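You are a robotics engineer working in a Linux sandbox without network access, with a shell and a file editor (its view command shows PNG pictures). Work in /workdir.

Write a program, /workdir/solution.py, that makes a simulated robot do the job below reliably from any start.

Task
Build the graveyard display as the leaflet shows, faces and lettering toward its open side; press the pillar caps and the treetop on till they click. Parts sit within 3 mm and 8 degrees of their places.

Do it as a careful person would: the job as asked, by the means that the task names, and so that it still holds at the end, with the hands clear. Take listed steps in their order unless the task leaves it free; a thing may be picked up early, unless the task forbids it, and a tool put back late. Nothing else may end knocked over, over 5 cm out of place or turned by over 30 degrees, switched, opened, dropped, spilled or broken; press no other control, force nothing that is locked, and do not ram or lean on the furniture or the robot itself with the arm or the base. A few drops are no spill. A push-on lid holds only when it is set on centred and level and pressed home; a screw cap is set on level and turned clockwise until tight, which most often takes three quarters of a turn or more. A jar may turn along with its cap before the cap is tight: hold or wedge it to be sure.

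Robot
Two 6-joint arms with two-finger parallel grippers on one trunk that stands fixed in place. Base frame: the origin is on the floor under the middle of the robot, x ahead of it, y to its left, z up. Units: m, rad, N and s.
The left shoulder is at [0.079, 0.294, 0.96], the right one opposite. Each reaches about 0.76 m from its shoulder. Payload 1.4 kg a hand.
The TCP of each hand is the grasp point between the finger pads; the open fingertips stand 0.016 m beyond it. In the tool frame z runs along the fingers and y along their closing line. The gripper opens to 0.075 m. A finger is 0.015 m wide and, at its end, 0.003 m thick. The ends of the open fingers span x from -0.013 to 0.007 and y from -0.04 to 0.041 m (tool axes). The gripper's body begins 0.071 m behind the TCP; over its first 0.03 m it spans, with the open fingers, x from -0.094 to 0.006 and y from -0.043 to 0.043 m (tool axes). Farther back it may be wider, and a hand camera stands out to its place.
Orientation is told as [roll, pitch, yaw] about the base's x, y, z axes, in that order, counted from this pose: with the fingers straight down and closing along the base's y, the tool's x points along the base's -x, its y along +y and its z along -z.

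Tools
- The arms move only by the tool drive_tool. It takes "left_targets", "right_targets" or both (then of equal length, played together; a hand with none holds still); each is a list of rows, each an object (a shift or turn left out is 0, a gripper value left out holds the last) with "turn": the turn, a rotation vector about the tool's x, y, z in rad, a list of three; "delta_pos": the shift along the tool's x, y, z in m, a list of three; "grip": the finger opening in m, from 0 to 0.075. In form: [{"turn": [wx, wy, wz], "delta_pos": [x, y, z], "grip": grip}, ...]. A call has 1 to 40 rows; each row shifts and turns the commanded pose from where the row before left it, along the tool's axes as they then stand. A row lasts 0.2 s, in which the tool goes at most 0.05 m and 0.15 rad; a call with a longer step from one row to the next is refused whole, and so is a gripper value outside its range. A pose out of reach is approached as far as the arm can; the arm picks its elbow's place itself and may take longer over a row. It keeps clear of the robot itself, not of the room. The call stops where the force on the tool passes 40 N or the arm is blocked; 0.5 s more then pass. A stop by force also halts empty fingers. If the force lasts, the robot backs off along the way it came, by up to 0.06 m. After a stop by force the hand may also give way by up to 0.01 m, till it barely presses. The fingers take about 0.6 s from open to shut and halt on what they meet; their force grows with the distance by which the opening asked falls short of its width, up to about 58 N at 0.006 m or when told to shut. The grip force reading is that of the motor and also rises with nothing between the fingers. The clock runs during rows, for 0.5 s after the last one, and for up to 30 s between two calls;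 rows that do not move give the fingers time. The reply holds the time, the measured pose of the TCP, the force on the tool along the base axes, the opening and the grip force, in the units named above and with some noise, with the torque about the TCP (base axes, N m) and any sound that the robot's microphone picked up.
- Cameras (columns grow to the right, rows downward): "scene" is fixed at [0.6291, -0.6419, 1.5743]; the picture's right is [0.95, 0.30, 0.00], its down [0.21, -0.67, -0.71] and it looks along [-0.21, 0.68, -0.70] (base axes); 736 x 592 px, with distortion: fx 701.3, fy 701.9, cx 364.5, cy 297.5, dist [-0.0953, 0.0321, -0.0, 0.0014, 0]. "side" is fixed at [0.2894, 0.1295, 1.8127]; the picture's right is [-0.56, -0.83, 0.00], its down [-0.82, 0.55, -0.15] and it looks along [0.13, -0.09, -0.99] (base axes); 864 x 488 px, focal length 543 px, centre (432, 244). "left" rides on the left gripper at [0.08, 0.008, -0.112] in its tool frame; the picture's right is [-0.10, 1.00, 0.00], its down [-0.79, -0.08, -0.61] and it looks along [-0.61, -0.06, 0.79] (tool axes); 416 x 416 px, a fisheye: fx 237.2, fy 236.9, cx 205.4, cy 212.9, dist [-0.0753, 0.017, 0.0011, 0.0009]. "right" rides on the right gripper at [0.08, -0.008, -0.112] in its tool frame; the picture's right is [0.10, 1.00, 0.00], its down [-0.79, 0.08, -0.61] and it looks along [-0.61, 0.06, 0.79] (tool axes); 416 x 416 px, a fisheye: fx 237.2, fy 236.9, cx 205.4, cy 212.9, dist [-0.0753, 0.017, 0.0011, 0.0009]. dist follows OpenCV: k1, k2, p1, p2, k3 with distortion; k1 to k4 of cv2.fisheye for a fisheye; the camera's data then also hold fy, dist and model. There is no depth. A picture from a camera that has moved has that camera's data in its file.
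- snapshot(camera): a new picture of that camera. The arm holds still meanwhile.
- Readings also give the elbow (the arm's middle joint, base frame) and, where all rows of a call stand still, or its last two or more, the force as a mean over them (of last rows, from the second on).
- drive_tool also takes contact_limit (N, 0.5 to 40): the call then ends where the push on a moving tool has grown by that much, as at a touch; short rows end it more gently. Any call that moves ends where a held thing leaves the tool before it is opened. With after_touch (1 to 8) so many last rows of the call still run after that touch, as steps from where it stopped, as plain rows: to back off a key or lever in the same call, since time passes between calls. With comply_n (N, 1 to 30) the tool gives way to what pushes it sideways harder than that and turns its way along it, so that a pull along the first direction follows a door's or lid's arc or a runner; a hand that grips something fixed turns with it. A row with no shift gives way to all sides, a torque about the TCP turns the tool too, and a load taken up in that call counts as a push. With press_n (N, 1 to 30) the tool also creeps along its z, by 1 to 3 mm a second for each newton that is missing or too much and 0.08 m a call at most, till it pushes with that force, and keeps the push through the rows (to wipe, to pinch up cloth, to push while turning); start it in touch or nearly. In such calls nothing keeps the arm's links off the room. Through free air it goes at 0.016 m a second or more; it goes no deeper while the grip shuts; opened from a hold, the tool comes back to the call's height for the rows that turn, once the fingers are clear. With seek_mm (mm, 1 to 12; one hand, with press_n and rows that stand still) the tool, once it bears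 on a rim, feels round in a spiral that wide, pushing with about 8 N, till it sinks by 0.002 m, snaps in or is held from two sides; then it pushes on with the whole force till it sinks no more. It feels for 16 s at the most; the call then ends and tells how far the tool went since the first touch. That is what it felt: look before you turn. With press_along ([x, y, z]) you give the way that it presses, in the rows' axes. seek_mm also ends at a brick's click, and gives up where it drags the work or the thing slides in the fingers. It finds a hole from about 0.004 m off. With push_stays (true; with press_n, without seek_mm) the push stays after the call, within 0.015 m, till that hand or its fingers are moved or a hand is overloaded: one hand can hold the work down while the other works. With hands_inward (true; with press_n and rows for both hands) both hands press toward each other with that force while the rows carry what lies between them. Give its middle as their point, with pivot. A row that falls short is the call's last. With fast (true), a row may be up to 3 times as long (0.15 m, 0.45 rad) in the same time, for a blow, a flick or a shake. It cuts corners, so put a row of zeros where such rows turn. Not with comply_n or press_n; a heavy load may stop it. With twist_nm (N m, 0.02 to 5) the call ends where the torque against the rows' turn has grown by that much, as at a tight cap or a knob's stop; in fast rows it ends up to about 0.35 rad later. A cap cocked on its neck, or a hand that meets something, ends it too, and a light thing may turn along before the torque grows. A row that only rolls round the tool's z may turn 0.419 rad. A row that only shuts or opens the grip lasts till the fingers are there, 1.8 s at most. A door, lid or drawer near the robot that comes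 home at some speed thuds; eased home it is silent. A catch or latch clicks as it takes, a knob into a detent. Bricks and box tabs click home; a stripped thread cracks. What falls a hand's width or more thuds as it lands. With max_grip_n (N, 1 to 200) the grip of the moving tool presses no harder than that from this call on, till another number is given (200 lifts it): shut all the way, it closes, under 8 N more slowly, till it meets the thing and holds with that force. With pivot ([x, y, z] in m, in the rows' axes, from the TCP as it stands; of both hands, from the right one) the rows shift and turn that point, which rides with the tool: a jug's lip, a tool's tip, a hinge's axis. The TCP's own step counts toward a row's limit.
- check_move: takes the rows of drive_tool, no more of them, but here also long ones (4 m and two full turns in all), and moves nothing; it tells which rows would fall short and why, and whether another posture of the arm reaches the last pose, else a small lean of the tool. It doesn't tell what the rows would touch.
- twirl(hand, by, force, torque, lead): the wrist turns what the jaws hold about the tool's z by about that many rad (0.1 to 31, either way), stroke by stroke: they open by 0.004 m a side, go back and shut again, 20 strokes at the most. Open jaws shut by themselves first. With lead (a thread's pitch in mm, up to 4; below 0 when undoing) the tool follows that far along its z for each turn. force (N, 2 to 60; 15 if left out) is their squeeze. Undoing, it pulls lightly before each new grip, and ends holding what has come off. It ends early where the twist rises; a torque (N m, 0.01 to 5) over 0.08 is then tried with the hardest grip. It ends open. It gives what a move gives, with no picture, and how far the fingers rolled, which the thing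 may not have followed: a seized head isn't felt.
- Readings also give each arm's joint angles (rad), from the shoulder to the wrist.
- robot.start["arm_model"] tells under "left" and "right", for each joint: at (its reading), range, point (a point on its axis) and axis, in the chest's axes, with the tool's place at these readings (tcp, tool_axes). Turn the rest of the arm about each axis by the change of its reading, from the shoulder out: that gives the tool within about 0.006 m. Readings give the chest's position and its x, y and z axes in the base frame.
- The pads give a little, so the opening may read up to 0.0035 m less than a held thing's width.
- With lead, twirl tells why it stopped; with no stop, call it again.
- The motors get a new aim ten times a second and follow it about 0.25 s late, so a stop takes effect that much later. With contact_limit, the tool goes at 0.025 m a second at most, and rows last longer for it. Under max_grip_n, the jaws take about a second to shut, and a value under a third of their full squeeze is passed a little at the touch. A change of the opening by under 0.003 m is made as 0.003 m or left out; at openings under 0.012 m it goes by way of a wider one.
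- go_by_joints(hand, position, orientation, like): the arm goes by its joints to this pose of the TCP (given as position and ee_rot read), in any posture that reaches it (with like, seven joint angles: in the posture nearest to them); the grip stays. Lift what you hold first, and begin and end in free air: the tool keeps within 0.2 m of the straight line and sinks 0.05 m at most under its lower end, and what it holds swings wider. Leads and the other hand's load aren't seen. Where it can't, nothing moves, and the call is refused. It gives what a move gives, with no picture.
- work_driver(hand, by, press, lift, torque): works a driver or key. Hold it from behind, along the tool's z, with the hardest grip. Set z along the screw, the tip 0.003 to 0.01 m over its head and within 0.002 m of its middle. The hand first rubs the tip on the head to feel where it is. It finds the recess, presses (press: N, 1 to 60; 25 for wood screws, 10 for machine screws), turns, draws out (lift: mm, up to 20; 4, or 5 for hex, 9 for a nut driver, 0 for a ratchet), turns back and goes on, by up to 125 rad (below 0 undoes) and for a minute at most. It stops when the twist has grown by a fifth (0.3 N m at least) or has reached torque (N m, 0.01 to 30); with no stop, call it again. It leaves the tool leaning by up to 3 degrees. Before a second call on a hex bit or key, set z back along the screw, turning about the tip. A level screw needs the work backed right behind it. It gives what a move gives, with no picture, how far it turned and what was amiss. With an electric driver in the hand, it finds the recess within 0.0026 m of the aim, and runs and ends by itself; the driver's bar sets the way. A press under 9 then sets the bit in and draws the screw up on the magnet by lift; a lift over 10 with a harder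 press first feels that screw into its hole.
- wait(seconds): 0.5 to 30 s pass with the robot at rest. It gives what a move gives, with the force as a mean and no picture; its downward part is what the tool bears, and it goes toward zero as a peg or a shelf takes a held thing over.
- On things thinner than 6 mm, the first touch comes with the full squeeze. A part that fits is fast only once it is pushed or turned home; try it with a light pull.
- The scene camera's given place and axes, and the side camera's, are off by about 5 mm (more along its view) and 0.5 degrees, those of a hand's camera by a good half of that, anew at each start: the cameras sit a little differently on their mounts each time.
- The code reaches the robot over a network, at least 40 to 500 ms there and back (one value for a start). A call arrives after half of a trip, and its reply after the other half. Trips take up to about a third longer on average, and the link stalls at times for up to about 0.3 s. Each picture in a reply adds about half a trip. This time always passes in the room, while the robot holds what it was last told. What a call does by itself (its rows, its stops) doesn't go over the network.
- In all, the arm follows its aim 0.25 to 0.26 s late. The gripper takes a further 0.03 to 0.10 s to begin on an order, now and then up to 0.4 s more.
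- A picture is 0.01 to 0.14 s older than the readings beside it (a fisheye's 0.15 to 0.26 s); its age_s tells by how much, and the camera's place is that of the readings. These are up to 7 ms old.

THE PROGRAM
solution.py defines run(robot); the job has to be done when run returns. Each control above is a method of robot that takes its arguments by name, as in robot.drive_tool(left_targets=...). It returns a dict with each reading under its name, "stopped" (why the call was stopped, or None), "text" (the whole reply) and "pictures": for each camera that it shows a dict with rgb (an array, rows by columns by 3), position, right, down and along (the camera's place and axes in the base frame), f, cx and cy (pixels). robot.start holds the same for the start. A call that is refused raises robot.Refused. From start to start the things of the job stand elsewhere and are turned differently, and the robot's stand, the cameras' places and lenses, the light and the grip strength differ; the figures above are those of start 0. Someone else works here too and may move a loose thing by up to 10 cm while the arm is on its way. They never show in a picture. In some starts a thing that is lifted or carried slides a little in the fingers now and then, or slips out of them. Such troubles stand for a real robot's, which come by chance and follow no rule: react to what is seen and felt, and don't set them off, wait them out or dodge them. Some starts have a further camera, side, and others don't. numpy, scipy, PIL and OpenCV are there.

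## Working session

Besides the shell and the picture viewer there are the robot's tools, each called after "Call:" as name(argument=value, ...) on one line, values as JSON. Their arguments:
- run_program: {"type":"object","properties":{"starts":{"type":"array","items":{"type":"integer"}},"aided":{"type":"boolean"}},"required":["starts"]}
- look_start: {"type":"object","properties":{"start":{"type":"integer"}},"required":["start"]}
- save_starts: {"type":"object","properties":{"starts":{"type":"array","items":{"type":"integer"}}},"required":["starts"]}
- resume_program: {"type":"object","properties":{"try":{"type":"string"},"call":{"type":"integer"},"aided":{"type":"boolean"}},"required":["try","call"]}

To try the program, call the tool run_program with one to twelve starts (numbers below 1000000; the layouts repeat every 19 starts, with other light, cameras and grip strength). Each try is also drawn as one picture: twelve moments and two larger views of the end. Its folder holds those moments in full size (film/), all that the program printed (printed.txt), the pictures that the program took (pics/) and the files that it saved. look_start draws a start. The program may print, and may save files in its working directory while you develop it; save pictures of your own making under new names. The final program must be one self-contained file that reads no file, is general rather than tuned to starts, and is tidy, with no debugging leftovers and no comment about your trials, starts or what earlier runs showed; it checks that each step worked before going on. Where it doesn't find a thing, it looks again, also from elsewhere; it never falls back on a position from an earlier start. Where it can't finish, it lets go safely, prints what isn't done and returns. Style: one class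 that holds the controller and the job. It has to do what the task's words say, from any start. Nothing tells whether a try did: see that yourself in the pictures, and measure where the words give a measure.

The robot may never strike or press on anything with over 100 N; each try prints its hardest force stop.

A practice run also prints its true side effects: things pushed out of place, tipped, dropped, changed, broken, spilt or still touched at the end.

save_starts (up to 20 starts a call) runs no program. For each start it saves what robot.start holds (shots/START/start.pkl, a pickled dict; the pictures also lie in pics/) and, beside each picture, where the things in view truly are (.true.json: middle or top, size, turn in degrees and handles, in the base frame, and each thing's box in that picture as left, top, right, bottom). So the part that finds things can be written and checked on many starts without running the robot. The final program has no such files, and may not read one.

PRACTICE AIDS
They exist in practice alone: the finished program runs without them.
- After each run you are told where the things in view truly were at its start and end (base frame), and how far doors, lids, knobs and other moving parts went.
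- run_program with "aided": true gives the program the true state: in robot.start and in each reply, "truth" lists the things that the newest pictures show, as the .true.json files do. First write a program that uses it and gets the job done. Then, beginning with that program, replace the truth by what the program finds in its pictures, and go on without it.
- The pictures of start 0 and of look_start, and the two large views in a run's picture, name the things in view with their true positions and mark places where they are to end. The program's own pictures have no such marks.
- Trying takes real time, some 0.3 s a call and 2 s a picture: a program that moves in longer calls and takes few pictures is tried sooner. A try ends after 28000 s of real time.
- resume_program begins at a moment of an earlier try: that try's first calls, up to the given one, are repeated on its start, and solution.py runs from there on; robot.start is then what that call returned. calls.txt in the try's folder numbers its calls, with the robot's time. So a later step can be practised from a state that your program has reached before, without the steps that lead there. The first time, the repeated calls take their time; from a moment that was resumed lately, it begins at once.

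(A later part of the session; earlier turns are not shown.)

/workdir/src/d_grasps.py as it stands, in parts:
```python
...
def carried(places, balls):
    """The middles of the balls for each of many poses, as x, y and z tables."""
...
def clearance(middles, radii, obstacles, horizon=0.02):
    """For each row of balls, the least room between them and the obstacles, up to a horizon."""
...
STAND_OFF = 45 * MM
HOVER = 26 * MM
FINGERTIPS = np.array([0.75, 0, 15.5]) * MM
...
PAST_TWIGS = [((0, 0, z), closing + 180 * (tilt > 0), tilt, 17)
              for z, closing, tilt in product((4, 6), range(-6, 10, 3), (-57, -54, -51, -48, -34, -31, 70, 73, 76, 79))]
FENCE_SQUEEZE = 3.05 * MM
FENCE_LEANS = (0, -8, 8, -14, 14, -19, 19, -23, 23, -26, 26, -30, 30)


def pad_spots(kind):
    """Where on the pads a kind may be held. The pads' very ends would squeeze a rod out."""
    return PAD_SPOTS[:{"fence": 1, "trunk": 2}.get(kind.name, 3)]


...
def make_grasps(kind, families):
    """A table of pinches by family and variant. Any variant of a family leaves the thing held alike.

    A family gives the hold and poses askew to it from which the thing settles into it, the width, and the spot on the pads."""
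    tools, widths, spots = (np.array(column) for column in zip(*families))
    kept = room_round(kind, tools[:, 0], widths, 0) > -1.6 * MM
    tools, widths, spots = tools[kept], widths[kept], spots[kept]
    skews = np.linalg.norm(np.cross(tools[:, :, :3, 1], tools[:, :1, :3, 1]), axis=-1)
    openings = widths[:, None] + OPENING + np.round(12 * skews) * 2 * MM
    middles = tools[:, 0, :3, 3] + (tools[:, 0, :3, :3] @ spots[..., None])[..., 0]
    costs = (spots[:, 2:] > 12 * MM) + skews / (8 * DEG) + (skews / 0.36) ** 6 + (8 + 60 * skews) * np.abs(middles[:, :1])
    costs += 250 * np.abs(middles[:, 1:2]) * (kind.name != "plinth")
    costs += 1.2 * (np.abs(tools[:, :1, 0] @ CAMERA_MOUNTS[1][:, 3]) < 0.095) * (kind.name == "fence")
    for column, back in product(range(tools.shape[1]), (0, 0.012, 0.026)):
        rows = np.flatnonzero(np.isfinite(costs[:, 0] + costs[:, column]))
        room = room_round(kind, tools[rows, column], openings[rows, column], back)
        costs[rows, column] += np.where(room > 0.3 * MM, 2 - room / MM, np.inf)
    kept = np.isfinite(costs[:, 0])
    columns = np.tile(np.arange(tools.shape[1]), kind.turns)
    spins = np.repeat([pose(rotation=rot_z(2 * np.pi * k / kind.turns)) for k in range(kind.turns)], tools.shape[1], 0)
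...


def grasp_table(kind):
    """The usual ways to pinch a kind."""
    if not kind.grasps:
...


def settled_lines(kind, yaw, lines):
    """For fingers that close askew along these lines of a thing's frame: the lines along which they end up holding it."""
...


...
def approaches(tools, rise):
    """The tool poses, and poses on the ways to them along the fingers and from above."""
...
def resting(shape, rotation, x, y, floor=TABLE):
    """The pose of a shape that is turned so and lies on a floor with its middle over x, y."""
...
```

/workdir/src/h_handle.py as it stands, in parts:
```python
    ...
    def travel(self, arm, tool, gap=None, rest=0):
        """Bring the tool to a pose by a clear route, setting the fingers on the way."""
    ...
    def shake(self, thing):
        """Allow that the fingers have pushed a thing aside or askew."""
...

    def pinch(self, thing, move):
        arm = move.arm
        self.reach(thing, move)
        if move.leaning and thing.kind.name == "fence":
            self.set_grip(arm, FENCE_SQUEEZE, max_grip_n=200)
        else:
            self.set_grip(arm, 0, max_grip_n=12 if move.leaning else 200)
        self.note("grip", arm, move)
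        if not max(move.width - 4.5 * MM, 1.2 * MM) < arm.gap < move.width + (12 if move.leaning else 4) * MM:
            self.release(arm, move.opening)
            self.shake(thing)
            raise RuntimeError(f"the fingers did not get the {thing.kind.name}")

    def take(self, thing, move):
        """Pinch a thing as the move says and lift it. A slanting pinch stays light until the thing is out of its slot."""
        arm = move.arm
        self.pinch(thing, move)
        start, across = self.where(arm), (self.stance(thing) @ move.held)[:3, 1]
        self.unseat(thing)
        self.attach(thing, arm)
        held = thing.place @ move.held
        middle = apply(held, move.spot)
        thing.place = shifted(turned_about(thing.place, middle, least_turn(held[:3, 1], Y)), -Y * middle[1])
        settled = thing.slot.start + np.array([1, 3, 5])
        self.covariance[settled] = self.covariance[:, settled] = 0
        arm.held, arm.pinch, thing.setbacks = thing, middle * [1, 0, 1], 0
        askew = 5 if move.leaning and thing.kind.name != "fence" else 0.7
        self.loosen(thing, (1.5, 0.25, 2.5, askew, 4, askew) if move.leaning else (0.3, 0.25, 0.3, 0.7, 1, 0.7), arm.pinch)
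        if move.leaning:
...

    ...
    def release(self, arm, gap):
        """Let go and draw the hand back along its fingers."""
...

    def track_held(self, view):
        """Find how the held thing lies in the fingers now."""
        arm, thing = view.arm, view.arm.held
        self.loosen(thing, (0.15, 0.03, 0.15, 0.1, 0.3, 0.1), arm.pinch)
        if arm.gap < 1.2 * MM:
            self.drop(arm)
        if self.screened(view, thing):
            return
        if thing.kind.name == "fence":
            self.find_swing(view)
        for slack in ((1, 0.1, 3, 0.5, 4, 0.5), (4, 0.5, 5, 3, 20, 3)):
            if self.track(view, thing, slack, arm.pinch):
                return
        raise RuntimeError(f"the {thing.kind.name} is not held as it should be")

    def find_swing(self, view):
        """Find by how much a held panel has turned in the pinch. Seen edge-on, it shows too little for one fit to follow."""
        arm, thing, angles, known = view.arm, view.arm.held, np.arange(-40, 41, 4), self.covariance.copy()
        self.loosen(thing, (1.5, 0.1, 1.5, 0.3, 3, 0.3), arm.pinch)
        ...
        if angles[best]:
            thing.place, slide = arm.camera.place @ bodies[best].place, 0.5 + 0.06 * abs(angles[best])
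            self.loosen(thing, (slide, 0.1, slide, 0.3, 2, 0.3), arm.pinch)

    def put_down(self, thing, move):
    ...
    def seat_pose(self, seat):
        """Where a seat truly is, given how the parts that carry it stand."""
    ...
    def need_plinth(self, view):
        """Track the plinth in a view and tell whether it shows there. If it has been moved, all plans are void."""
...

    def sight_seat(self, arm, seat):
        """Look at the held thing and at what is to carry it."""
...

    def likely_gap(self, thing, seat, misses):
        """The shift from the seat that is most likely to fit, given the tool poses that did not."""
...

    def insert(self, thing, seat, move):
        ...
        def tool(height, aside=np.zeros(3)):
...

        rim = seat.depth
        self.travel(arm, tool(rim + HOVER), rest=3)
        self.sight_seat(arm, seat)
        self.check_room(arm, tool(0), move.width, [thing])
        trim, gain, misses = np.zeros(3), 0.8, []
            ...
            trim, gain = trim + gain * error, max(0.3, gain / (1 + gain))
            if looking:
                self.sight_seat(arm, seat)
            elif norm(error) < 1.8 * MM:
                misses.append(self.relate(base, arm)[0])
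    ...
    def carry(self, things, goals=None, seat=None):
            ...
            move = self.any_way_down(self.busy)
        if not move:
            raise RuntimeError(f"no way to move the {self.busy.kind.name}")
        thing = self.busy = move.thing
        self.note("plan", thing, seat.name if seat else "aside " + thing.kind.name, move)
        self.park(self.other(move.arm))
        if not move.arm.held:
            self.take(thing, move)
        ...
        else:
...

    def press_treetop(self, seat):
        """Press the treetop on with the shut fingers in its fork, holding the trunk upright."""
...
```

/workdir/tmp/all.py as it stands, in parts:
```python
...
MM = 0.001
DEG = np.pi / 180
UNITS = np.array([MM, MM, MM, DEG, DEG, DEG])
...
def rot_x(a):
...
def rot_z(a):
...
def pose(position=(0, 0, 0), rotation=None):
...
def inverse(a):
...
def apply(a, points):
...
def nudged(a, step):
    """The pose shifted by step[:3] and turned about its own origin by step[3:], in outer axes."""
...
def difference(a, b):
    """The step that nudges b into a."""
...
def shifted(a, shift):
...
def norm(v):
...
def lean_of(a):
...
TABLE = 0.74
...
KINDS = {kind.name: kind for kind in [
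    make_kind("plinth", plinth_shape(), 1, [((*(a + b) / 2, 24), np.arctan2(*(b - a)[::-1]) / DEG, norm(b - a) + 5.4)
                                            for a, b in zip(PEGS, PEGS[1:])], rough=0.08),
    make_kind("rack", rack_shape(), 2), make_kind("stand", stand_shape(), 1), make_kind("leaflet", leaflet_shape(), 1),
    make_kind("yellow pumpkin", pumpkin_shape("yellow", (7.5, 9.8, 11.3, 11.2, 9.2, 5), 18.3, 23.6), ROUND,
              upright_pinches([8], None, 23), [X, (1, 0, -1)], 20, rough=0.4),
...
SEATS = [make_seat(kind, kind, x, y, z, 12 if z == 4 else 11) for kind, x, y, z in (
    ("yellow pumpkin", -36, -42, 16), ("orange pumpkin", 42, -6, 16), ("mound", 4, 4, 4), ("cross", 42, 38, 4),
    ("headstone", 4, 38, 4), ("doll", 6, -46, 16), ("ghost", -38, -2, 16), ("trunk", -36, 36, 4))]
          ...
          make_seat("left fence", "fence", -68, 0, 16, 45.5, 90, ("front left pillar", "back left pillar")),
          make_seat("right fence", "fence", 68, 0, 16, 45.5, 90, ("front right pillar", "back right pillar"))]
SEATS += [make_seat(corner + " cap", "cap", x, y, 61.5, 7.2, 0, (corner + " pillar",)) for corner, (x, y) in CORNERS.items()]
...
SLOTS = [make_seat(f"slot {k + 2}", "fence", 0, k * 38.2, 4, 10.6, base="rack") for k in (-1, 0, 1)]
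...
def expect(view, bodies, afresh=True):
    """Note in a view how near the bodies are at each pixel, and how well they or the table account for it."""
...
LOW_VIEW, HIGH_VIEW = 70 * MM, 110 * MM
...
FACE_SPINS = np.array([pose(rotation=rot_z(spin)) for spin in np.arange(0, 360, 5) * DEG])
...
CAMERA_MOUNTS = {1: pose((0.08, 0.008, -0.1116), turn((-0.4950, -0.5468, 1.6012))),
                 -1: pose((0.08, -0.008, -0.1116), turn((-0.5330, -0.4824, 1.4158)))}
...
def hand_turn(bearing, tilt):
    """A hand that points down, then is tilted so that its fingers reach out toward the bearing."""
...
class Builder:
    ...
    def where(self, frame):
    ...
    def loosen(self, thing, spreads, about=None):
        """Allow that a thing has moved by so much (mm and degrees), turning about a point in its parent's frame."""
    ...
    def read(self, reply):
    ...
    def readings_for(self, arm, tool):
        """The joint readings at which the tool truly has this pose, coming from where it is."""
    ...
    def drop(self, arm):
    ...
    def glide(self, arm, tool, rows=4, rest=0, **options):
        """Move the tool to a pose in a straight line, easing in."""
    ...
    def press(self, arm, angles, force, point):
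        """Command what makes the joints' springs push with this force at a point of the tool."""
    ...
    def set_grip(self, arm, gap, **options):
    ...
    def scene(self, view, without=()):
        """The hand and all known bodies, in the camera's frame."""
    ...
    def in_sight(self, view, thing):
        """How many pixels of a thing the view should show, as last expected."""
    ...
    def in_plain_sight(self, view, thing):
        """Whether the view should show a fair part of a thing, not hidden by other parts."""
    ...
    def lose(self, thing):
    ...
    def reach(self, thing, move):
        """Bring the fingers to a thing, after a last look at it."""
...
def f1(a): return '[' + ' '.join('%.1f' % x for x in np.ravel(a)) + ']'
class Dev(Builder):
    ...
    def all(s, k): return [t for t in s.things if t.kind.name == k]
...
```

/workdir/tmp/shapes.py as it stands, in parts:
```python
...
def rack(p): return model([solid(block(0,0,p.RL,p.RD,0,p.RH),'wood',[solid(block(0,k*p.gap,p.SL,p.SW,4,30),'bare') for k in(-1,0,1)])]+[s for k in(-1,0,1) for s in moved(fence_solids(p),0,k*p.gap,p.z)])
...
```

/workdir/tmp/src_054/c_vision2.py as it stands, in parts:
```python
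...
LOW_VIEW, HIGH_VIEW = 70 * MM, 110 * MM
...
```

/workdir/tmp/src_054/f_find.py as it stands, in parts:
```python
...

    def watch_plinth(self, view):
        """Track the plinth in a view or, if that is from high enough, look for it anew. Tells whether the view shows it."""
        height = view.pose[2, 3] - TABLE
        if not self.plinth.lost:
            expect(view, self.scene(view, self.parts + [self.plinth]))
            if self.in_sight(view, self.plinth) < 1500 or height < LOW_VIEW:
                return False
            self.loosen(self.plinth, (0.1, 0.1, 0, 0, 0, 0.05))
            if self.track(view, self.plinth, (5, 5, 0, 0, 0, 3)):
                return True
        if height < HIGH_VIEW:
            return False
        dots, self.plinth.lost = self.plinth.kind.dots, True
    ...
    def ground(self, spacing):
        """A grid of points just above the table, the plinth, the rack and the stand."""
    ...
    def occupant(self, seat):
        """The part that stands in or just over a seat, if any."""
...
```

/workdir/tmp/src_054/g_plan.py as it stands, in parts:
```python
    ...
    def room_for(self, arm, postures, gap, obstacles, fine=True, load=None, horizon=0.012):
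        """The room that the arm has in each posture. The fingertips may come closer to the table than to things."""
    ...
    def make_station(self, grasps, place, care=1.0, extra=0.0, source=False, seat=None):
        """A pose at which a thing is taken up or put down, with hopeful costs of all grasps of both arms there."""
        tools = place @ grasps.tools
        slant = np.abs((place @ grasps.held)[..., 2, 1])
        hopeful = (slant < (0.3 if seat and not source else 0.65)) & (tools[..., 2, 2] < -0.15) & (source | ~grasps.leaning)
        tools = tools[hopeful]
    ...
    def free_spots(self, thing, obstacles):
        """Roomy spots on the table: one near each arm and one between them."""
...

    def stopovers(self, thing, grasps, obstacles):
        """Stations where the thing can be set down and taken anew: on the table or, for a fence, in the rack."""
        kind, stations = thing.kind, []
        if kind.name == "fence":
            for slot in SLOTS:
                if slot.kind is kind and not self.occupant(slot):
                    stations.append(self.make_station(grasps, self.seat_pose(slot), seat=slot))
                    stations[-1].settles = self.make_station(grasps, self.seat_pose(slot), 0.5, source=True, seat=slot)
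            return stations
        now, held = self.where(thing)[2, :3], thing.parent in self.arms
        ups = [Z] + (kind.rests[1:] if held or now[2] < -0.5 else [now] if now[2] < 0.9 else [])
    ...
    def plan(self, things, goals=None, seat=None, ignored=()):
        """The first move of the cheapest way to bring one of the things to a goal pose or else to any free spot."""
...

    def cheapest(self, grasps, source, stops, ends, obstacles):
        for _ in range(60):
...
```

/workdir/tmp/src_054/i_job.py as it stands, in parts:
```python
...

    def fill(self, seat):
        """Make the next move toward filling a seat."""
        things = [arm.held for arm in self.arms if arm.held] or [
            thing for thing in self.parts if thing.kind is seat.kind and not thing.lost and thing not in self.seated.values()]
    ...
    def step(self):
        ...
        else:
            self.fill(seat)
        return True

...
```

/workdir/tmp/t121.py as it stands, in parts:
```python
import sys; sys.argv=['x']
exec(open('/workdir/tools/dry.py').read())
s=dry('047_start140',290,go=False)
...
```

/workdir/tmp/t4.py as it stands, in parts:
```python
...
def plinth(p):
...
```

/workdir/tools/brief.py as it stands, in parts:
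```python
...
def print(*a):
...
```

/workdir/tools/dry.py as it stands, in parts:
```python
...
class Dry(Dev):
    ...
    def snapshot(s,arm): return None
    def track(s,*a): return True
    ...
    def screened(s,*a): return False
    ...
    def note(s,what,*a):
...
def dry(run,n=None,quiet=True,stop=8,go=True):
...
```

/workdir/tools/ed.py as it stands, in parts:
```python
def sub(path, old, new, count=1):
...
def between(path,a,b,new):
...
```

```bash
cd /workdir && cp -r src tmp/src_058
cat tools/dry.py; cat tools/off.py; sed -n 120,173p src/c_vision2.py; grep -n "def model_spread" -A22 src/c_vision.py
```

```text
exec(open('/workdir/tools/off.py').read())
os.chdir('/workdir/tmp/out')
class Dry(Dev):
    quiet=True
    def follow(s,arm,path,rest=0,free=True,**o):
        arm.angles=arm.command=path[-1]; s.robot.n+=1
        if o.get('grip') is not None: arm.gap=o['grip']
        return {'stopped':None}
    def send(s,arm,commands,grip=None,**o):
        if grip is not None: arm.gap=grip or s.width
    width=0
    def pinch(s,thing,move):
        s.width=move.width
        try: Builder.pinch(s,thing,move)
        finally: s.width=0
    def draw_out(s,*a): pass
    def snapshot(s,arm): return None
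    def track(s,*a): return True
    def track_held(s,*a): pass
    def screened(s,*a): return False
    def watch_plinth(s,v): return True
    def notice_gaps(s,v): pass
    def inspect(s,t):
        if t.signs[36]>t.signs[0]+.3 and t.kind.name=='headstone': t.place=t.place@FACE_SPINS[36]
        t.faced=True
    def audit(s): pass
    def search(s,t): t.searches+=1
    def keep(s,tag): pass
    def click(s,*a): return True
    def insert(s,thing,seat,move):
        arm=move.arm; goal=s.seat_pose(seat)@pose(rotation=s.seat_pose(seat)[:3,:3].T@(move.tool@inverse(move.held))[:3,:3])@inverse(thing.place)
        s.travel(arm,shifted(goal,Z*(seat.depth+HOVER))); s.check_room(arm,goal,move.width,[thing]); s.glide(arm,goal); thing.fast=seat.kind.name=='cap'
    def note(s,what,*a):
        if what=='trouble':
            s.log.append((str(a[0]) if type(a[0]) is RuntimeError else __import__('traceback').format_exc(-3))+':'+(s.busy.kind.name if s.busy else ''))
            if len(s.log)>s.stop: raise KeyboardInterrupt
        if what=='plan': s.costs.append((a[1],a[2].cost))
        if what in('plan','trouble','drag','handle','fork') and not s.quiet: Dev.note(s,what,*a)
def dry(run,n=None,quiet=True,stop=8,go=True):
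    fs=sorted(glob.glob(f'/workdir/runs/{run}/state_*.pkl')); f=[x for x in fs if int(x[-8:-4])>=25][0] if n is None else [x for x in fs if int(x[-8:-4])<=n][-1]
    s=restored(Dry,NoRobot(),f); s.quiet,s.log,s.costs,s.stop,s.surveyed=quiet,[],[],stop,True
    for a in s.arms:
        if 'fixed' in run: a.angles=a.command=s.readings_for(a,pose((0.28,0.45*a.side,0.98),hand_turn(0,15*DEG))); a.parked=True
    for t in s.things: t.failures=0 if n is None else t.failures; t.setbacks=0
    if not go: return s
    t0=time.process_time()
    try: s.build()
    except KeyboardInterrupt: print('gave up at',next(x.name for x in SEATS if not s.done(x)))
    print(run,'moves',len(s.costs),'drags',s.drags,'cpu %.0f'%(time.process_time()-t0),dict(Counter(s.log)),[(n,round(float(c))) for n,c in s.costs if c>4],flush=True)
    return s
RUNS={k:f'fixed{k}' for k in range(19)}
def why(s,t,st=None,top=6):
    g=grasp_table(t.kind); st=st or s.source_station(t,g); obs=s.obstacles([t]); names=['beam','furn']+[x.kind.name for x in s.things if x is not t and not x.lost]
    print(t.kind.name,f1(st.place[:3,3]*1e3),'up',f1(st.place[2,:3]),'yaw %.0f'%(yaw_of(st.place)/DEG),'hopeful',np.isfinite(st.costs).sum((1,2)))
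    for i,arm in enumerate(s.arms):
        I=np.argwhere(np.isfinite(st.costs[i])); I=I[s.chance.permutation(len(I))[:400]]; rows=[]
        for f,v in I:
            T=st.place@g.tools[f,v]; P,strain=s.strain(arm,approaches(T[None],st.rise)[:,0]); rows.append((s.room_for(arm,P,g.openings[f,v],obs).min()-9*np.isinf(strain.max()),f,v,T,P,strain))
        rows.sort(key=lambda r:-r[0]); seen=set()
        for r,f,v,T,P,strain in rows:
            k=(round(lean_of(T),1),round(np.arctan2(T[1,2],T[0,2]),1))
            if k in seen or len(seen)>=top: continue
            seen.add(k); own=s.room_for(arm,P,g.openings[f,v],[])
            print('  ',arm.name,'tilt %.0f bear %.0f z%.0f'%(180-lean_of(T)/DEG,np.arctan2(T[1,2],T[0,2])/DEG,apply(g.held[f,v],g.spots[f])[2]*1e3),'strain %.1f %.1f'%(strain[0],strain.max()),'tab %.1f'%(own.min()*1e3),[(n,round(float(q.min())*1e3),int(q.argmin())) for n,o in zip(names,obs) for q in [s.room_for(arm,P,g.openings[f,v],[o])] if q.min()<min(own.min()-1e-4,.003)][:3])
def route_why(s,arm,goal,gap):
    other=s.other(arm); names=['beam','furn']+[x.kind.name for x in s.things if x is not arm.held and not x.lost]+['other']
    obs=s.obstacles([arm.held])+[s.arm_obstacle(other,s.posture(other),other.gap,0.03)]; load=apply(arm.held.place,arm.held.kind.points) if arm.held else None
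    for nm,q in (('start',s.posture(arm)),('goal',goal)):
        T=arm.root.place@arm_frames(arm.side,q)[6]; own=s.room_for(arm,q[None],gap,[],False,load,.03)[0]
        print('   ',arm.name,nm,f1(T[:3,3]*1e3),'tilt %.0f'%(180-lean_of(T)/DEG),q.round(2),'held' if arm.held else '','gap %.0f own %.0f'%(gap*1e3,own*1e3),[(n,round(float(r)*1e3)) for n,o in zip(names,obs) for r in s.room_for(arm,q[None],gap,[o],False,load,.03) if r<min(own,.02)-1e-4])
def _route(s,arm,goal,gap,strictness):
    r=Builder.route(s,arm,goal,gap,strictness)
    if r is None and strictness<.31 and len(s.log)<2: route_why(s,arm,goal,gap)
    return r
Dry.route=_route
if __name__=='__main__' and 'dry.py' in sys.argv[0]:
    for k in [int(x) for x in sys.argv[1:] if x!='v'] or RUNS: dry(RUNS[k],quiet='v' not in sys.argv)
# offline: exec(open('tools/off.py').read()); s=load('034_start1')
import os,glob,sys
os.environ['OPENBLAS_NUM_THREADS']='1'
exec(compile(''.join(open(f).read() for f in sorted(glob.glob('/workdir/src/[a-y]_*.py'))+['/workdir/tools/dev.py']),'/workdir/tmp/all.py','exec'))
open('/workdir/tmp/all.py','w').write(''.join(open(f).read() for f in sorted(glob.glob('/workdir/src/[a-y]_*.py'))+['/workdir/tools/dev.py']))
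class NoRobot:
    start={}
    class Refused(Exception): pass
def load(run,n=None):
    fs=sorted(glob.glob(f'/workdir/runs/{run}/state_*.pkl')); f=fs[-1] if n is None else [x for x in fs if int(x[-8:-4])<=n][-1]
    print(f); return restored(Dev,NoRobot(),f)
import json
class Replay:
    """Gives the recorded pictures of a run by call number."""
    start={}
    class Refused(Exception): pass
    def __init__(s,run):
        d='/workdir/runs/'+run; snaps=[int(l.split()[0]) for l in open(d+'/calls.txt') if 'snapshot' in l]
        fs=[f for f in sorted(glob.glob(d+'/pics/*.png'),key=lambda f:int(f.split('/')[-1].split('_')[0]) if f.split('/')[-1][0].isdigit() else 0) if '/000_' not in f and '_end' not in f]
        s.files=dict(zip(snaps[-len(fs):],fs)); s.at=0
    def snapshot(s,camera):
        f=s.files[s.at]; p=json.load(open(f[:-4]+'.json')); p['rgb']=cv2.imread(f)[...,::-1]; s.last=p
        if 'centre' in p: p['cx'],p['cy']=p['centre']
        return {'pictures':{camera:p}}
def shot(s,R,arm,n):
    s.robot.r=R; R.at=n; s.robot.n=n-1; return s.snapshot(arm)
def shot2(s,R,n):
    R.at=n; name='left' if 'left' in R.files[n] else 'right'; arm=s.arms[name=='right']; p=R.snapshot(name)['pictures'][name]
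    arm.position=(inverse(arm_root(arm.side)) @ given_pose(p) @ inverse(CAMERA_MOUNTS[arm.side]))[:3,3]; arm.gap=.075; arm.way=np.zeros(6); s.wander(arm,.3); return shot(s,R,arm,n)
def true_of(st,word):
    T=json.load(open(glob.glob(f'/workdir/shots/{st}/pics/*scene.true.json')[0])); T=T['things'] if isinstance(T,dict) else T
    return [t for t in T if word in t['name']]
    return tumbling(shift, spin)[[0, 1, 5]]


def tumbling(shift, spin):
    """Steps in all directions, of so many mm and degrees."""
    return np.diag(np.repeat([shift, spin], 3) * UNITS)


def best_of(views, dots, places, count):
    """The poses that the views support best."""
    return places[np.argsort(-support(views, dots, places)[0])[:count]]


def best_turned(views, kind, place, chance):
    """The best supported of the poses that a part can take on the same spot by turning on its floor."""
    views = sorted(views, key=lambda view: -support([view], kind.dots, place[None])[1, 0])[:7]
    spins = np.arange(0, 360 / (kind.turns if lean_of(place) < 10 * DEG else 1), 30) * DEG
    places = np.array([turned_about(place, apply(place, kind.shape.middle), Z * spin) for spin in spins])
    places = best_of(views, kind.dots, climb(views, kind.dots, places, sliding(3, 10), chance, 12, 5), 3)
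    return best_of(views, kind.dots, climb(views, kind.dots, places, sliding(1.5, 7), chance, 20), 1)[0]


GROUND_RISE = 5 * MM
LOW_VIEW, HIGH_VIEW = 70 * MM, 110 * MM
GROUND_COLUMNS = len(np.arange(-0.122, 0.56, 0.003))
HEIGHT_CELLS = 200
SIGHT_STEPS = np.array([20, 30, 42, 56, 75, 100, 130, 170, 220]) * MM
SIDES = np.array([rot_z(yaw * DEG) @ rot_y(-40 * DEG) @ X for yaw in range(0, 360, 45)])
JITTERS = np.array([pose((x, y, 0)) for x, y in product((-1.8 * MM, 0, 1.8 * MM), repeat=2)])


def height_cells(points):
    cells = np.clip(((points[..., :2] + (0, 0.7)) / 0.007).astype(int), 0, HEIGHT_CELLS - 1)
    return cells[..., 0], cells[..., 1]


FACE_SPINS = np.array([pose(rotation=rot_z(spin)) for spin in np.arange(0, 360, 5) * DEG])


def face_evidence(view, kind, places):
    """For each pose of a thing: how much the view speaks for the marks of its face being where that pose has them."""
    evidence = np.zeros(len(places))
    seen = np.moveaxis((inverse(view.pose) @ places)[:, :3], 1, 0)
    for marks, plain, normal, contrast in kind.face:
        points = seen[..., :3] @ (np.r_[marks, plain].T * MM) + seen[..., 3:]
        pixels, distances, clear = glimpse(view, points)
        light = view.traits[pixels, 0].astype(float)
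        darker = np.median(light[:, len(marks):], 1) - light[:, :len(marks)].mean(1)
        facing = -np.sum(points[..., 0] * (seen[..., :3] @ normal), 0) / distances[:, 0]
        weight = clear.all(1) * np.clip(2 * facing - 0.4, 0, 1) * np.minimum(0.22 / distances[:, 0], 1) ** 2
        evidence += weight * np.clip(darker / contrast - 0.5, -0.5, 1) / len(kind.face)
    return evidence


262:def model_spread(thing, place):
263-    """Covariance of the error that a thing's imperfect model leaves in its fitted pose."""
264-    middle = apply(place, thing.shape.middle)
265-    rough, radius = thing.kind.rough, thing.shape.radius
266-    spread = np.diag([(0.8 * rough) ** 2] * 3 + [(2 * rough / radius) ** 2] * 3)
267-    spread[:3, :3] += np.outer(middle, middle) * (3 * rough / radius) ** 2
268-    if thing.kind.turns == ROUND:
269-        spread[3:, 3:] += np.outer(place[:3, 2], place[:3, 2]) * 100
270-    if thing.kind.name == "fence":
271-        near_post = min(apply(place, [(-0.06, 0, 0.022), (0.06, 0, 0.022)]), key=norm)
272-        edge_on = np.exp(-(place[:3, 1] @ middle / norm(middle) / 0.3) ** 2)
273-        swing = lever(middle - near_post)[:, 3:] @ place[:3, 1] * 0.3 * edge_on
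274-        spread += np.outer(swing, swing)
275-    back = lever(place[:3, 3] - middle)
276-    return back @ spread @ back.T
277-
278-
279-def sighting(origin, frame, place, information, pull=np.zeros(6)):
280-    """Evidence on a frame's pose as seen from origin, taken at a pose near the true one."""
281-    return Record(origin=origin, frame=frame, place=place, information=information, pull=pull)
282-
283-
```

```bash
cd /workdir && PYTHONPATH=tools python - <<'E'
from ed import *
# 1. low views
sub('src/f_find.py','''    def watch_plinth(self, view):
        """Track the plinth in a view or, if that is from high enough, look for it anew. Tells whether the view shows it."""
        height = view.pose[2, 3] - TABLE
        if not self.plinth.lost:
            expect(view, self.scene(view, self.parts + [self.plinth]))
            if self.in_sight(view, self.plinth) < 1500 or height < LOW_VIEW:
                return False
''','''    def overlooks_plinth(self, view):
        """Whether a view should show enough of the plinth to track it."""
        expect(view, self.scene(view, self.parts + [self.plinth]))
        return self.in_sight(view, self.plinth) > 1500 and view.pose[2, 3] > TABLE + LOW_VIEW

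    def watch_plinth(self, view):
        """Track the plinth in a view or, if that is from high enough, look for it anew. Tells whether the view shows it."""
        if not self.plinth.lost:
            if not self.overlooks_plinth(view):
                return False
''')
sub('src/f_find.py','''        if height < HIGH_VIEW:
''','''        if view.pose[2, 3] < TABLE + HIGH_VIEW:
''')
between('src/h_handle.py','    def sight_seat(','    def likely_gap(','''    def sight_seat(self, arm, seat, first):
        """Look at the held thing and at what is to carry it. The first look must show the place; a later one may be too low."""
        view = self.snapshot(arm)
        seen = self.need_plinth(view) if seat.base == "plinth" else self.track(view, getattr(self, seat.base), np.zeros(6))
        self.track_held(view)
        for name in seat.on:
            self.loosen(self.seated[name], (0.1, 0.1, 0, 0.15, 0.15, 0.3))
            if self.track(view, self.seated[name], (0.3, 0.3, 0.3, 1, 1, 2)):
                seen = True
            else:
                self.doubtful |= self.in_plain_sight(view, self.seated[name])
        if not seen and seat.base == "plinth" and (first or self.overlooks_plinth(view)):
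            self.doubtful = True
            raise RuntimeError(f"the {seat.name}'s place is not in sight")

''')
sub('src/h_handle.py','''        self.travel(arm, tool(rim + HOVER), rest=3)
        self.sight_seat(arm, seat)
''','''        sighting_height = TABLE + LOW_VIEW + 8 * MM - (tool(0) @ arm.camera.place)[2, 3]
        self.travel(arm, tool(max(rim + HOVER, sighting_height)), rest=3)
        self.sight_seat(arm, seat, True)
''')
sub('src/h_handle.py','''            if looking:
                self.sight_seat(arm, seat)
''','''            if looking:
                self.sight_seat(arm, seat, False)
''')
# 2. a panel stays in the plane of the pads
between('src/h_handle.py','    def track_held(','    def find_swing(','''    def track_held(self, view):
        """Find how the held thing lies in the fingers now. A panel that is held by its faces stays in the plane of the pads."""
        arm, thing = view.arm, view.arm.held
        if arm.gap < 1.2 * MM:
            self.drop(arm)
        by_faces = thing.kind.name == "fence" and arm.gap < 10 * MM
        play = np.where(IN_PLANE | (not by_faces), 1, 0.15)
        self.loosen(thing, play * (0.15, 0.03, 0.15, 0.1, 0.3, 0.1), arm.pinch)
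        if self.screened(view, thing):
            return
        if by_faces:
            self.find_swing(view)
        for slack in ((1, 0.1, 3, 0.5, 4, 0.5), (4, 0.5, 5, 3, 20, 3)):
            if self.track(view, thing, play * slack, arm.pinch):
                return
        raise RuntimeError(f"the {thing.kind.name} is not held as it should be")

''')
sub('src/h_handle.py','''            thing.place, slide = arm.camera.place @ bodies[best].place, 0.5 + 0.06 * abs(angles[best])
            self.loosen(thing, (slide, 0.1, slide, 0.3, 2, 0.3), arm.pinch)
''','''            thing.place = nudged(thing.place, difference(arm.camera.place @ bodies[best].place, thing.place) * IN_PLANE)
            slide = 0.5 + 0.06 * abs(angles[best])
            self.loosen(thing, (slide, 0.03, slide, 0.1, 2, 0.1), arm.pinch)
''')
# 3. grips
between('src/h_handle.py','    def pinch(','    def take(','''    def pinch(self, thing, move):
        arm = move.arm
        self.reach(thing, move)
        if thing.kind.name != "fence":
            self.set_grip(arm, 0, max_grip_n=12 if move.leaning else 200)
        elif move.leaning and abs(move.grasp[1, 2]) > np.sin(SLOT_LEAN):
            self.pinch_softly(arm, move.opening)
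        else:
            if move.width > 10 * MM:
                self.glide(arm, self.where(arm) @ pose(Z * 3 * MM), 2, 1, free=False)
            self.set_grip(arm, 0, max_grip_n=200)
        self.note("grip", arm, move)
        if not max(move.width - 4.5 * MM, 1.2 * MM) < arm.gap < move.width + (12 if move.leaning else 4) * MM:
            self.release(arm, move.opening)
            self.shake(thing)
            raise RuntimeError(f"the fingers did not get the {thing.kind.name}")

    def pinch_softly(self, arm, opening):
        """Shut the fingers on a slanting panel just so far that they will still hold it once it lies flat between them."""
        for _ in range(4):
            self.set_grip(arm, SOFT_PINCH, max_grip_n=200)
            self.note("soft", arm.gap * 1e3, arm.squeeze, (arm.gap - arm.squeeze / GRIP_RATE) * 1e3)
            if arm.gap - arm.squeeze / GRIP_RATE < SOFT_PINCH + 0.5 * MM:
                return
            self.set_grip(arm, opening)
        self.set_grip(arm, 0)

''')
sub('src/d_grasps.py','''FENCE_SQUEEZE = 3.05 * MM
FENCE_LEANS = (0, -8, 8, -14, 14, -19, 19, -23, 23, -26, 26, -30, 30)
''','''FENCE_LEANS = (0, -8, 8, -14, 14, -19, 19, -23, 23, -26, 26, -30, 30)
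SLOT_LEAN = 15 * DEG
SOFT_PINCH = 2.2 * MM
GRIP_RATE = 9.7 / MM
IN_PLANE = np.array([True, False, True, False, True, False])
OVERHANG = 16.5 * MM
''')
# 4. edge pinches and ledges
sub('src/d_grasps.py','''    costs += 1.2 * (np.abs(tools[:, :1, 0] @ CAMERA_MOUNTS[1][:, 3]) < 0.095) * (kind.name == "fence")
''','''    if kind.name == "fence":
        hidden_post = np.abs(tools[:, :1, 0] @ CAMERA_MOUNTS[1][:, 3]) < 0.095
        costs += np.where(widths[:, None] < 10 * MM, 1.2 * hidden_post, np.where(skews < 0.01, 0, np.inf))
''')
between('src/d_grasps.py','def grasp_table(','def settled_lines(','''def edge_pinches():
    """Holds for a fence that lies flat: across its height, with the lowest corner of the fingertips just over the ground."""
    for x, bearing, tilt in product((-0.04, -0.02, 0, 0.02, 0.04), (0, 180), range(-10, 51, 10)):
        attitude = rot_x(90 * DEG) @ hand_turn(bearing * DEG, tilt * DEG)
        corner = max(np.array([(6.3, 0, 15.5), (-4.8, 0, 15.5), (-10.9, 0, 9.3)]) * MM, key=attitude[1].dot)
        yield (x, 0, 0.022), attitude, 44 * MM, corner - attitude[1] * 1.2 * MM


def grasp_table(kind):
    """The usual ways to pinch a kind."""
    if not kind.grasps:
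        leans, pinches = FENCE_LEANS if kind.name == "fence" else (0,), PAST_TWIGS * (kind.name == "treetop")
        for middle, yaw, width in kind.pinches:
            yaws = np.arange(12, 372, 15) if yaw is None else np.arange(yaw, yaw + 360, 90 if kind.turns == 4 else 180)
            pinches += product([middle], yaws[yaws - yaws[0] < 360 / kind.turns], range(-180, 180, 10), [width])
        holds = [(np.multiply(middle, MM), hand_turn((closing - 90) * DEG, tilt * DEG), width * MM, spot)
                 for (middle, closing, tilt, width), spot in product(pinches, pad_spots(kind))]
        holds += edge_pinches() if kind.name == "fence" else []
        kind.grasps = make_grasps(kind, [([pose(middle, rot_x(lean * DEG) @ attitude) @ pose(-spot) for lean in leans], width, spot)
                                         for middle, attitude, width, spot in holds])
    return kind.grasps


def ledges(holder):
    """Poses of a fence that lies on a block with its top edge standing out over a side, in the block's frame."""
    size = holder.solids[0].corners.max(0)
    for side in range(4):
        ahead, across = (size[1], size[0]) if side % 2 == 0 else (size[0], size[1])
        for along in (-0.03, 0, 0.03) if across > 0.06 else (0,):
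            yield pose(rotation=rot_z(side * 90 * DEG)) @ pose((along, 0.044 - OVERHANG - ahead, size[2] + 2 * MM), rot_x(90 * DEG))


''')
sub('src/g_plan.py','''        slant = np.abs((place @ grasps.held)[..., 2, 1])
        hopeful''','''        slant = np.abs((place @ grasps.held)[..., 2, 1]) * ~(source & (grasps.widths[:, None] < 5 * MM))
        hopeful''')
between('src/g_plan.py','    def stopovers(','        now, held = self.where(thing)','''    def fence_stopovers(self, thing, grasps, obstacles):
        """Free slots of the rack and, for a fence that lies, the table and ledges where the fingers get at both its faces."""
        places = [(self.seat_pose(slot), slot) for slot in SLOTS if slot.kind is thing.kind and not self.occupant(slot)]
        if lean_of(self.where(thing)) > 20 * DEG:
            lying = [self.where(holder) @ ledge for holder in (self.rack, self.stand) for ledge in ledges(holder.shape)]
            lying += [resting(thing.shape, rot_z(yaw * DEG) @ rot_x(90 * DEG), x, y)
                      for x, y in self.free_spots(thing, obstacles) for yaw in range(0, 360, 45)]
            room = clearance(carried(pose(Z * 5 * MM) @ lying, thing.kind.points), np.zeros(len(thing.kind.points)), obstacles)
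            places += [(place, None) for place, free in zip(lying, room > 2 * MM) if free]
        stations = [self.make_station(grasps, place, 1.0 if slot else 0.5, seat=slot) for place, slot in places]
        for station in stations:
            station.settles = self.make_station(grasps, station.place, 0.5, source=True, seat=station.seat)
        return stations

    def stopovers(self, thing, grasps, obstacles):
        """Stations where the thing can be set down and taken anew."""
        kind, stations = thing.kind, []
        if kind.name == "fence":
            return self.fence_stopovers(thing, grasps, obstacles)
''')
sub('src/g_plan.py','''    def cheapest(self''','''    def raking(self, thing):
        """A move that slides a lying thing nearer, or into the open, with the shut fingers pressed on it."""
        place, obstacles, chance, count, moves = self.where(thing), self.obstacles([thing]), self.chance, 300, []
        points = apply(place, thing.kind.points)
        for arm in self.arms:
            outward = (apply(place, thing.shape.middle) - arm.root.place[:3, 3]) * [1, 1, 0]
            bearings = np.arctan2(outward[1], outward[0]) + chance.normal(0, [[0.4], [0.8]], (2, count))
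            spots = chance.uniform((-0.7, 0, -0.6), (0.7, 0, 0.6), (count, 3)) * thing.shape.corners.max(0) * [1, 0, 0.5]
            tools = np.array([pose(apply(place, thing.shape.middle + spot) + Z * 3 * MM, hand_turn(bearing, tilt)) @ pose(-FINGERTIPS)
                              for spot, bearing, tilt in zip(spots, bearings[0], chance.uniform(0.1, 1.1, count))])
            shifts = -RAKE * np.c_[np.cos(bearings[1]), np.sin(bearings[1]), np.zeros(count)]
            ends = np.array([shifted(tool, shift) for tool, shift in zip(tools, shifts)])
            postures, strain = self.strain(arm, np.concatenate([approaches(tools, STAND_OFF), [ends]]))
            blocked = -clearance((points + Z * 2 * MM + shifts[:, None]).transpose(2, 0, 1), np.zeros(len(points)), obstacles, 0.005)
            costs = 0.3 * strain.max(0) + 40 * np.linalg.norm(outward + shifts, axis=1) + 150 * blocked + 30 * np.abs(spots[:, 0])
            for k in np.argsort(costs)[:30]:
                if np.isfinite(costs[k]) and self.room_for(arm, postures[:, k], 0, obstacles).min() > 2 * MM:
                    moves.append(Record(arm=arm, grasp=inverse(place) @ tools[k], opening=0, shift=shifts[k], cost=costs[k]))
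        return min(moves, key=lambda move: move.cost, default=None)

    def cheapest(self''')
sub('src/d_grasps.py','''OVERHANG = 16.5 * MM
''','''OVERHANG = 16.5 * MM
RAKE = 50 * MM
''')
sub('src/h_handle.py','''        if not move:
            raise RuntimeError(f"no way to move the {self.busy.kind.name}")
''','''        if not move:
            for thing in things:
                if thing.kind.name == "fence" and thing.parent is None and lean_of(thing.place) > 45 * DEG:
                    return self.rake(thing)
            raise RuntimeError(f"no way to move the {self.busy.kind.name}")
''')
sub('src/h_handle.py','''    def press_treetop(''','''    def rake(self, thing):
        """Slide a lying fence that the fingers cannot pinch where it is, and look for it anew."""
        self.busy, move = thing, self.raking(thing)
        if not move:
            raise RuntimeError("the fence is out of reach")
        self.note("rake", move.arm.name, move.cost, move.shift * 1e3, apply(move.grasp, FINGERTIPS) * 1e3)
        self.reach(thing, move)
        arm, start = move.arm, self.where(move.arm)
        for share in (0, 0.25, 0.5, 0.75, 1):
            aim = shifted(start, share * move.shift + Z * (self.where(arm) - start)[2, 3])
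            self.press(arm, self.readings_for(arm, aim), 3 * move.shift / RAKE * (share > 0) - 7 * Z, apply(aim, FINGERTIPS))
            self.note("raked", difference(self.where(arm), start) / UNITS, arm.force)
        thing.place = shifted(thing.place, (self.where(arm) - start)[:3, 3] * [1, 1, 0])
        self.press(arm, arm.angles, np.zeros(3), apply(start, FINGERTIPS))
        self.release(arm, 0)
        self.lose(thing)
        thing.failures += 1

    def press_treetop(''')
# strays first
sub('src/i_job.py','''    def fill(self, seat):
        """Make the next move toward filling a seat."""
        things = [arm.held for arm in self.arms if arm.held] or [''','''    def fill(self, seat, strays):
        """Make the next move toward filling a seat, if possible with a part that strays on the plinth."""
        things = [arm.held for arm in self.arms if arm.held] or strays or [''')
sub('src/i_job.py','''            self.fill(seat)
''','''            self.fill(seat, strays)
''')
E
grep -n "FENCE_SQUEEZE" src/*.py; cat > tmp/t230.py <<'E'
exec(open('/workdir/tools/dry.py').read().replace("__name__=='__main__'","False"))
g=grasp_table(KINDS['fence']); print(g.costs.shape,(g.widths>.01).sum(), np.isfinite(g.costs[g.widths>.01]).sum(0))
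s=dry('058_start218',571,go=False); s.quiet=False
t=[t for t in s.all('fence') if t not in s.seated.values()][0]; print(t.lost,t.parent is None,f1(t.place[:3,3]*1e3))
seat=[x for x in SEATS if x.name=='right fence'][0]; s.busy=t
for dx in (0,-.03,-.05,-.1,-.15):
    P=t.place.copy(); t.place=shifted(P,[dx,0,-.0146*(dx<-.09)])
    t0=time.process_time(); m=s.plan([t],s.seat_pose(seat)@FACE_SPINS[:1],seat); print(dx,time.process_time()-t0)
    if m: s.note('plan',t,'fence',m)
    else: m=s.raking(t); print('rake',m and (m.arm.name,m.cost,m.shift,180-lean_of(t.place@m.grasp)/DEG))
    t.place=P
E
python tmp/t230.py
```

```text
(165, 26) 70 [70  0  0  0  0  0  0  0  0  0  0  0  0 70  0  0  0  0  0  0  0  0  0  0  0  0]
True True [634.3 195.4 756.6]
0 0.5387036759999999
rake ('left', np.float64(21.9828102066549), array([-0.05,  0.02, -0.  ]), np.float64(35.5741744308427))
-0.03 0.6183347590000001
rake ('left', np.float64(20.689639651885297), array([-0.05,  0.  , -0.  ]), np.float64(36.12117888090984))
-0.05 0.6332982340000002
rake ('left', np.float64(20.2239512833223), array([-0.04,  0.03, -0.  ]), np.float64(35.76803734637275))
-0.1 0.5124906179999997
571 PLAN t0 cpu4 fence [534.3 195.4] left cost 17.4 to [646.6 245.4] tilts 30 30 w44 z22 lean False
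-0.15 0.6281488419999999
571 PLAN t0 cpu5 fence [484.3 195.4] left cost 18.7 to [646.6 245.4] tilts 50 50 w44 z22 lean False
```

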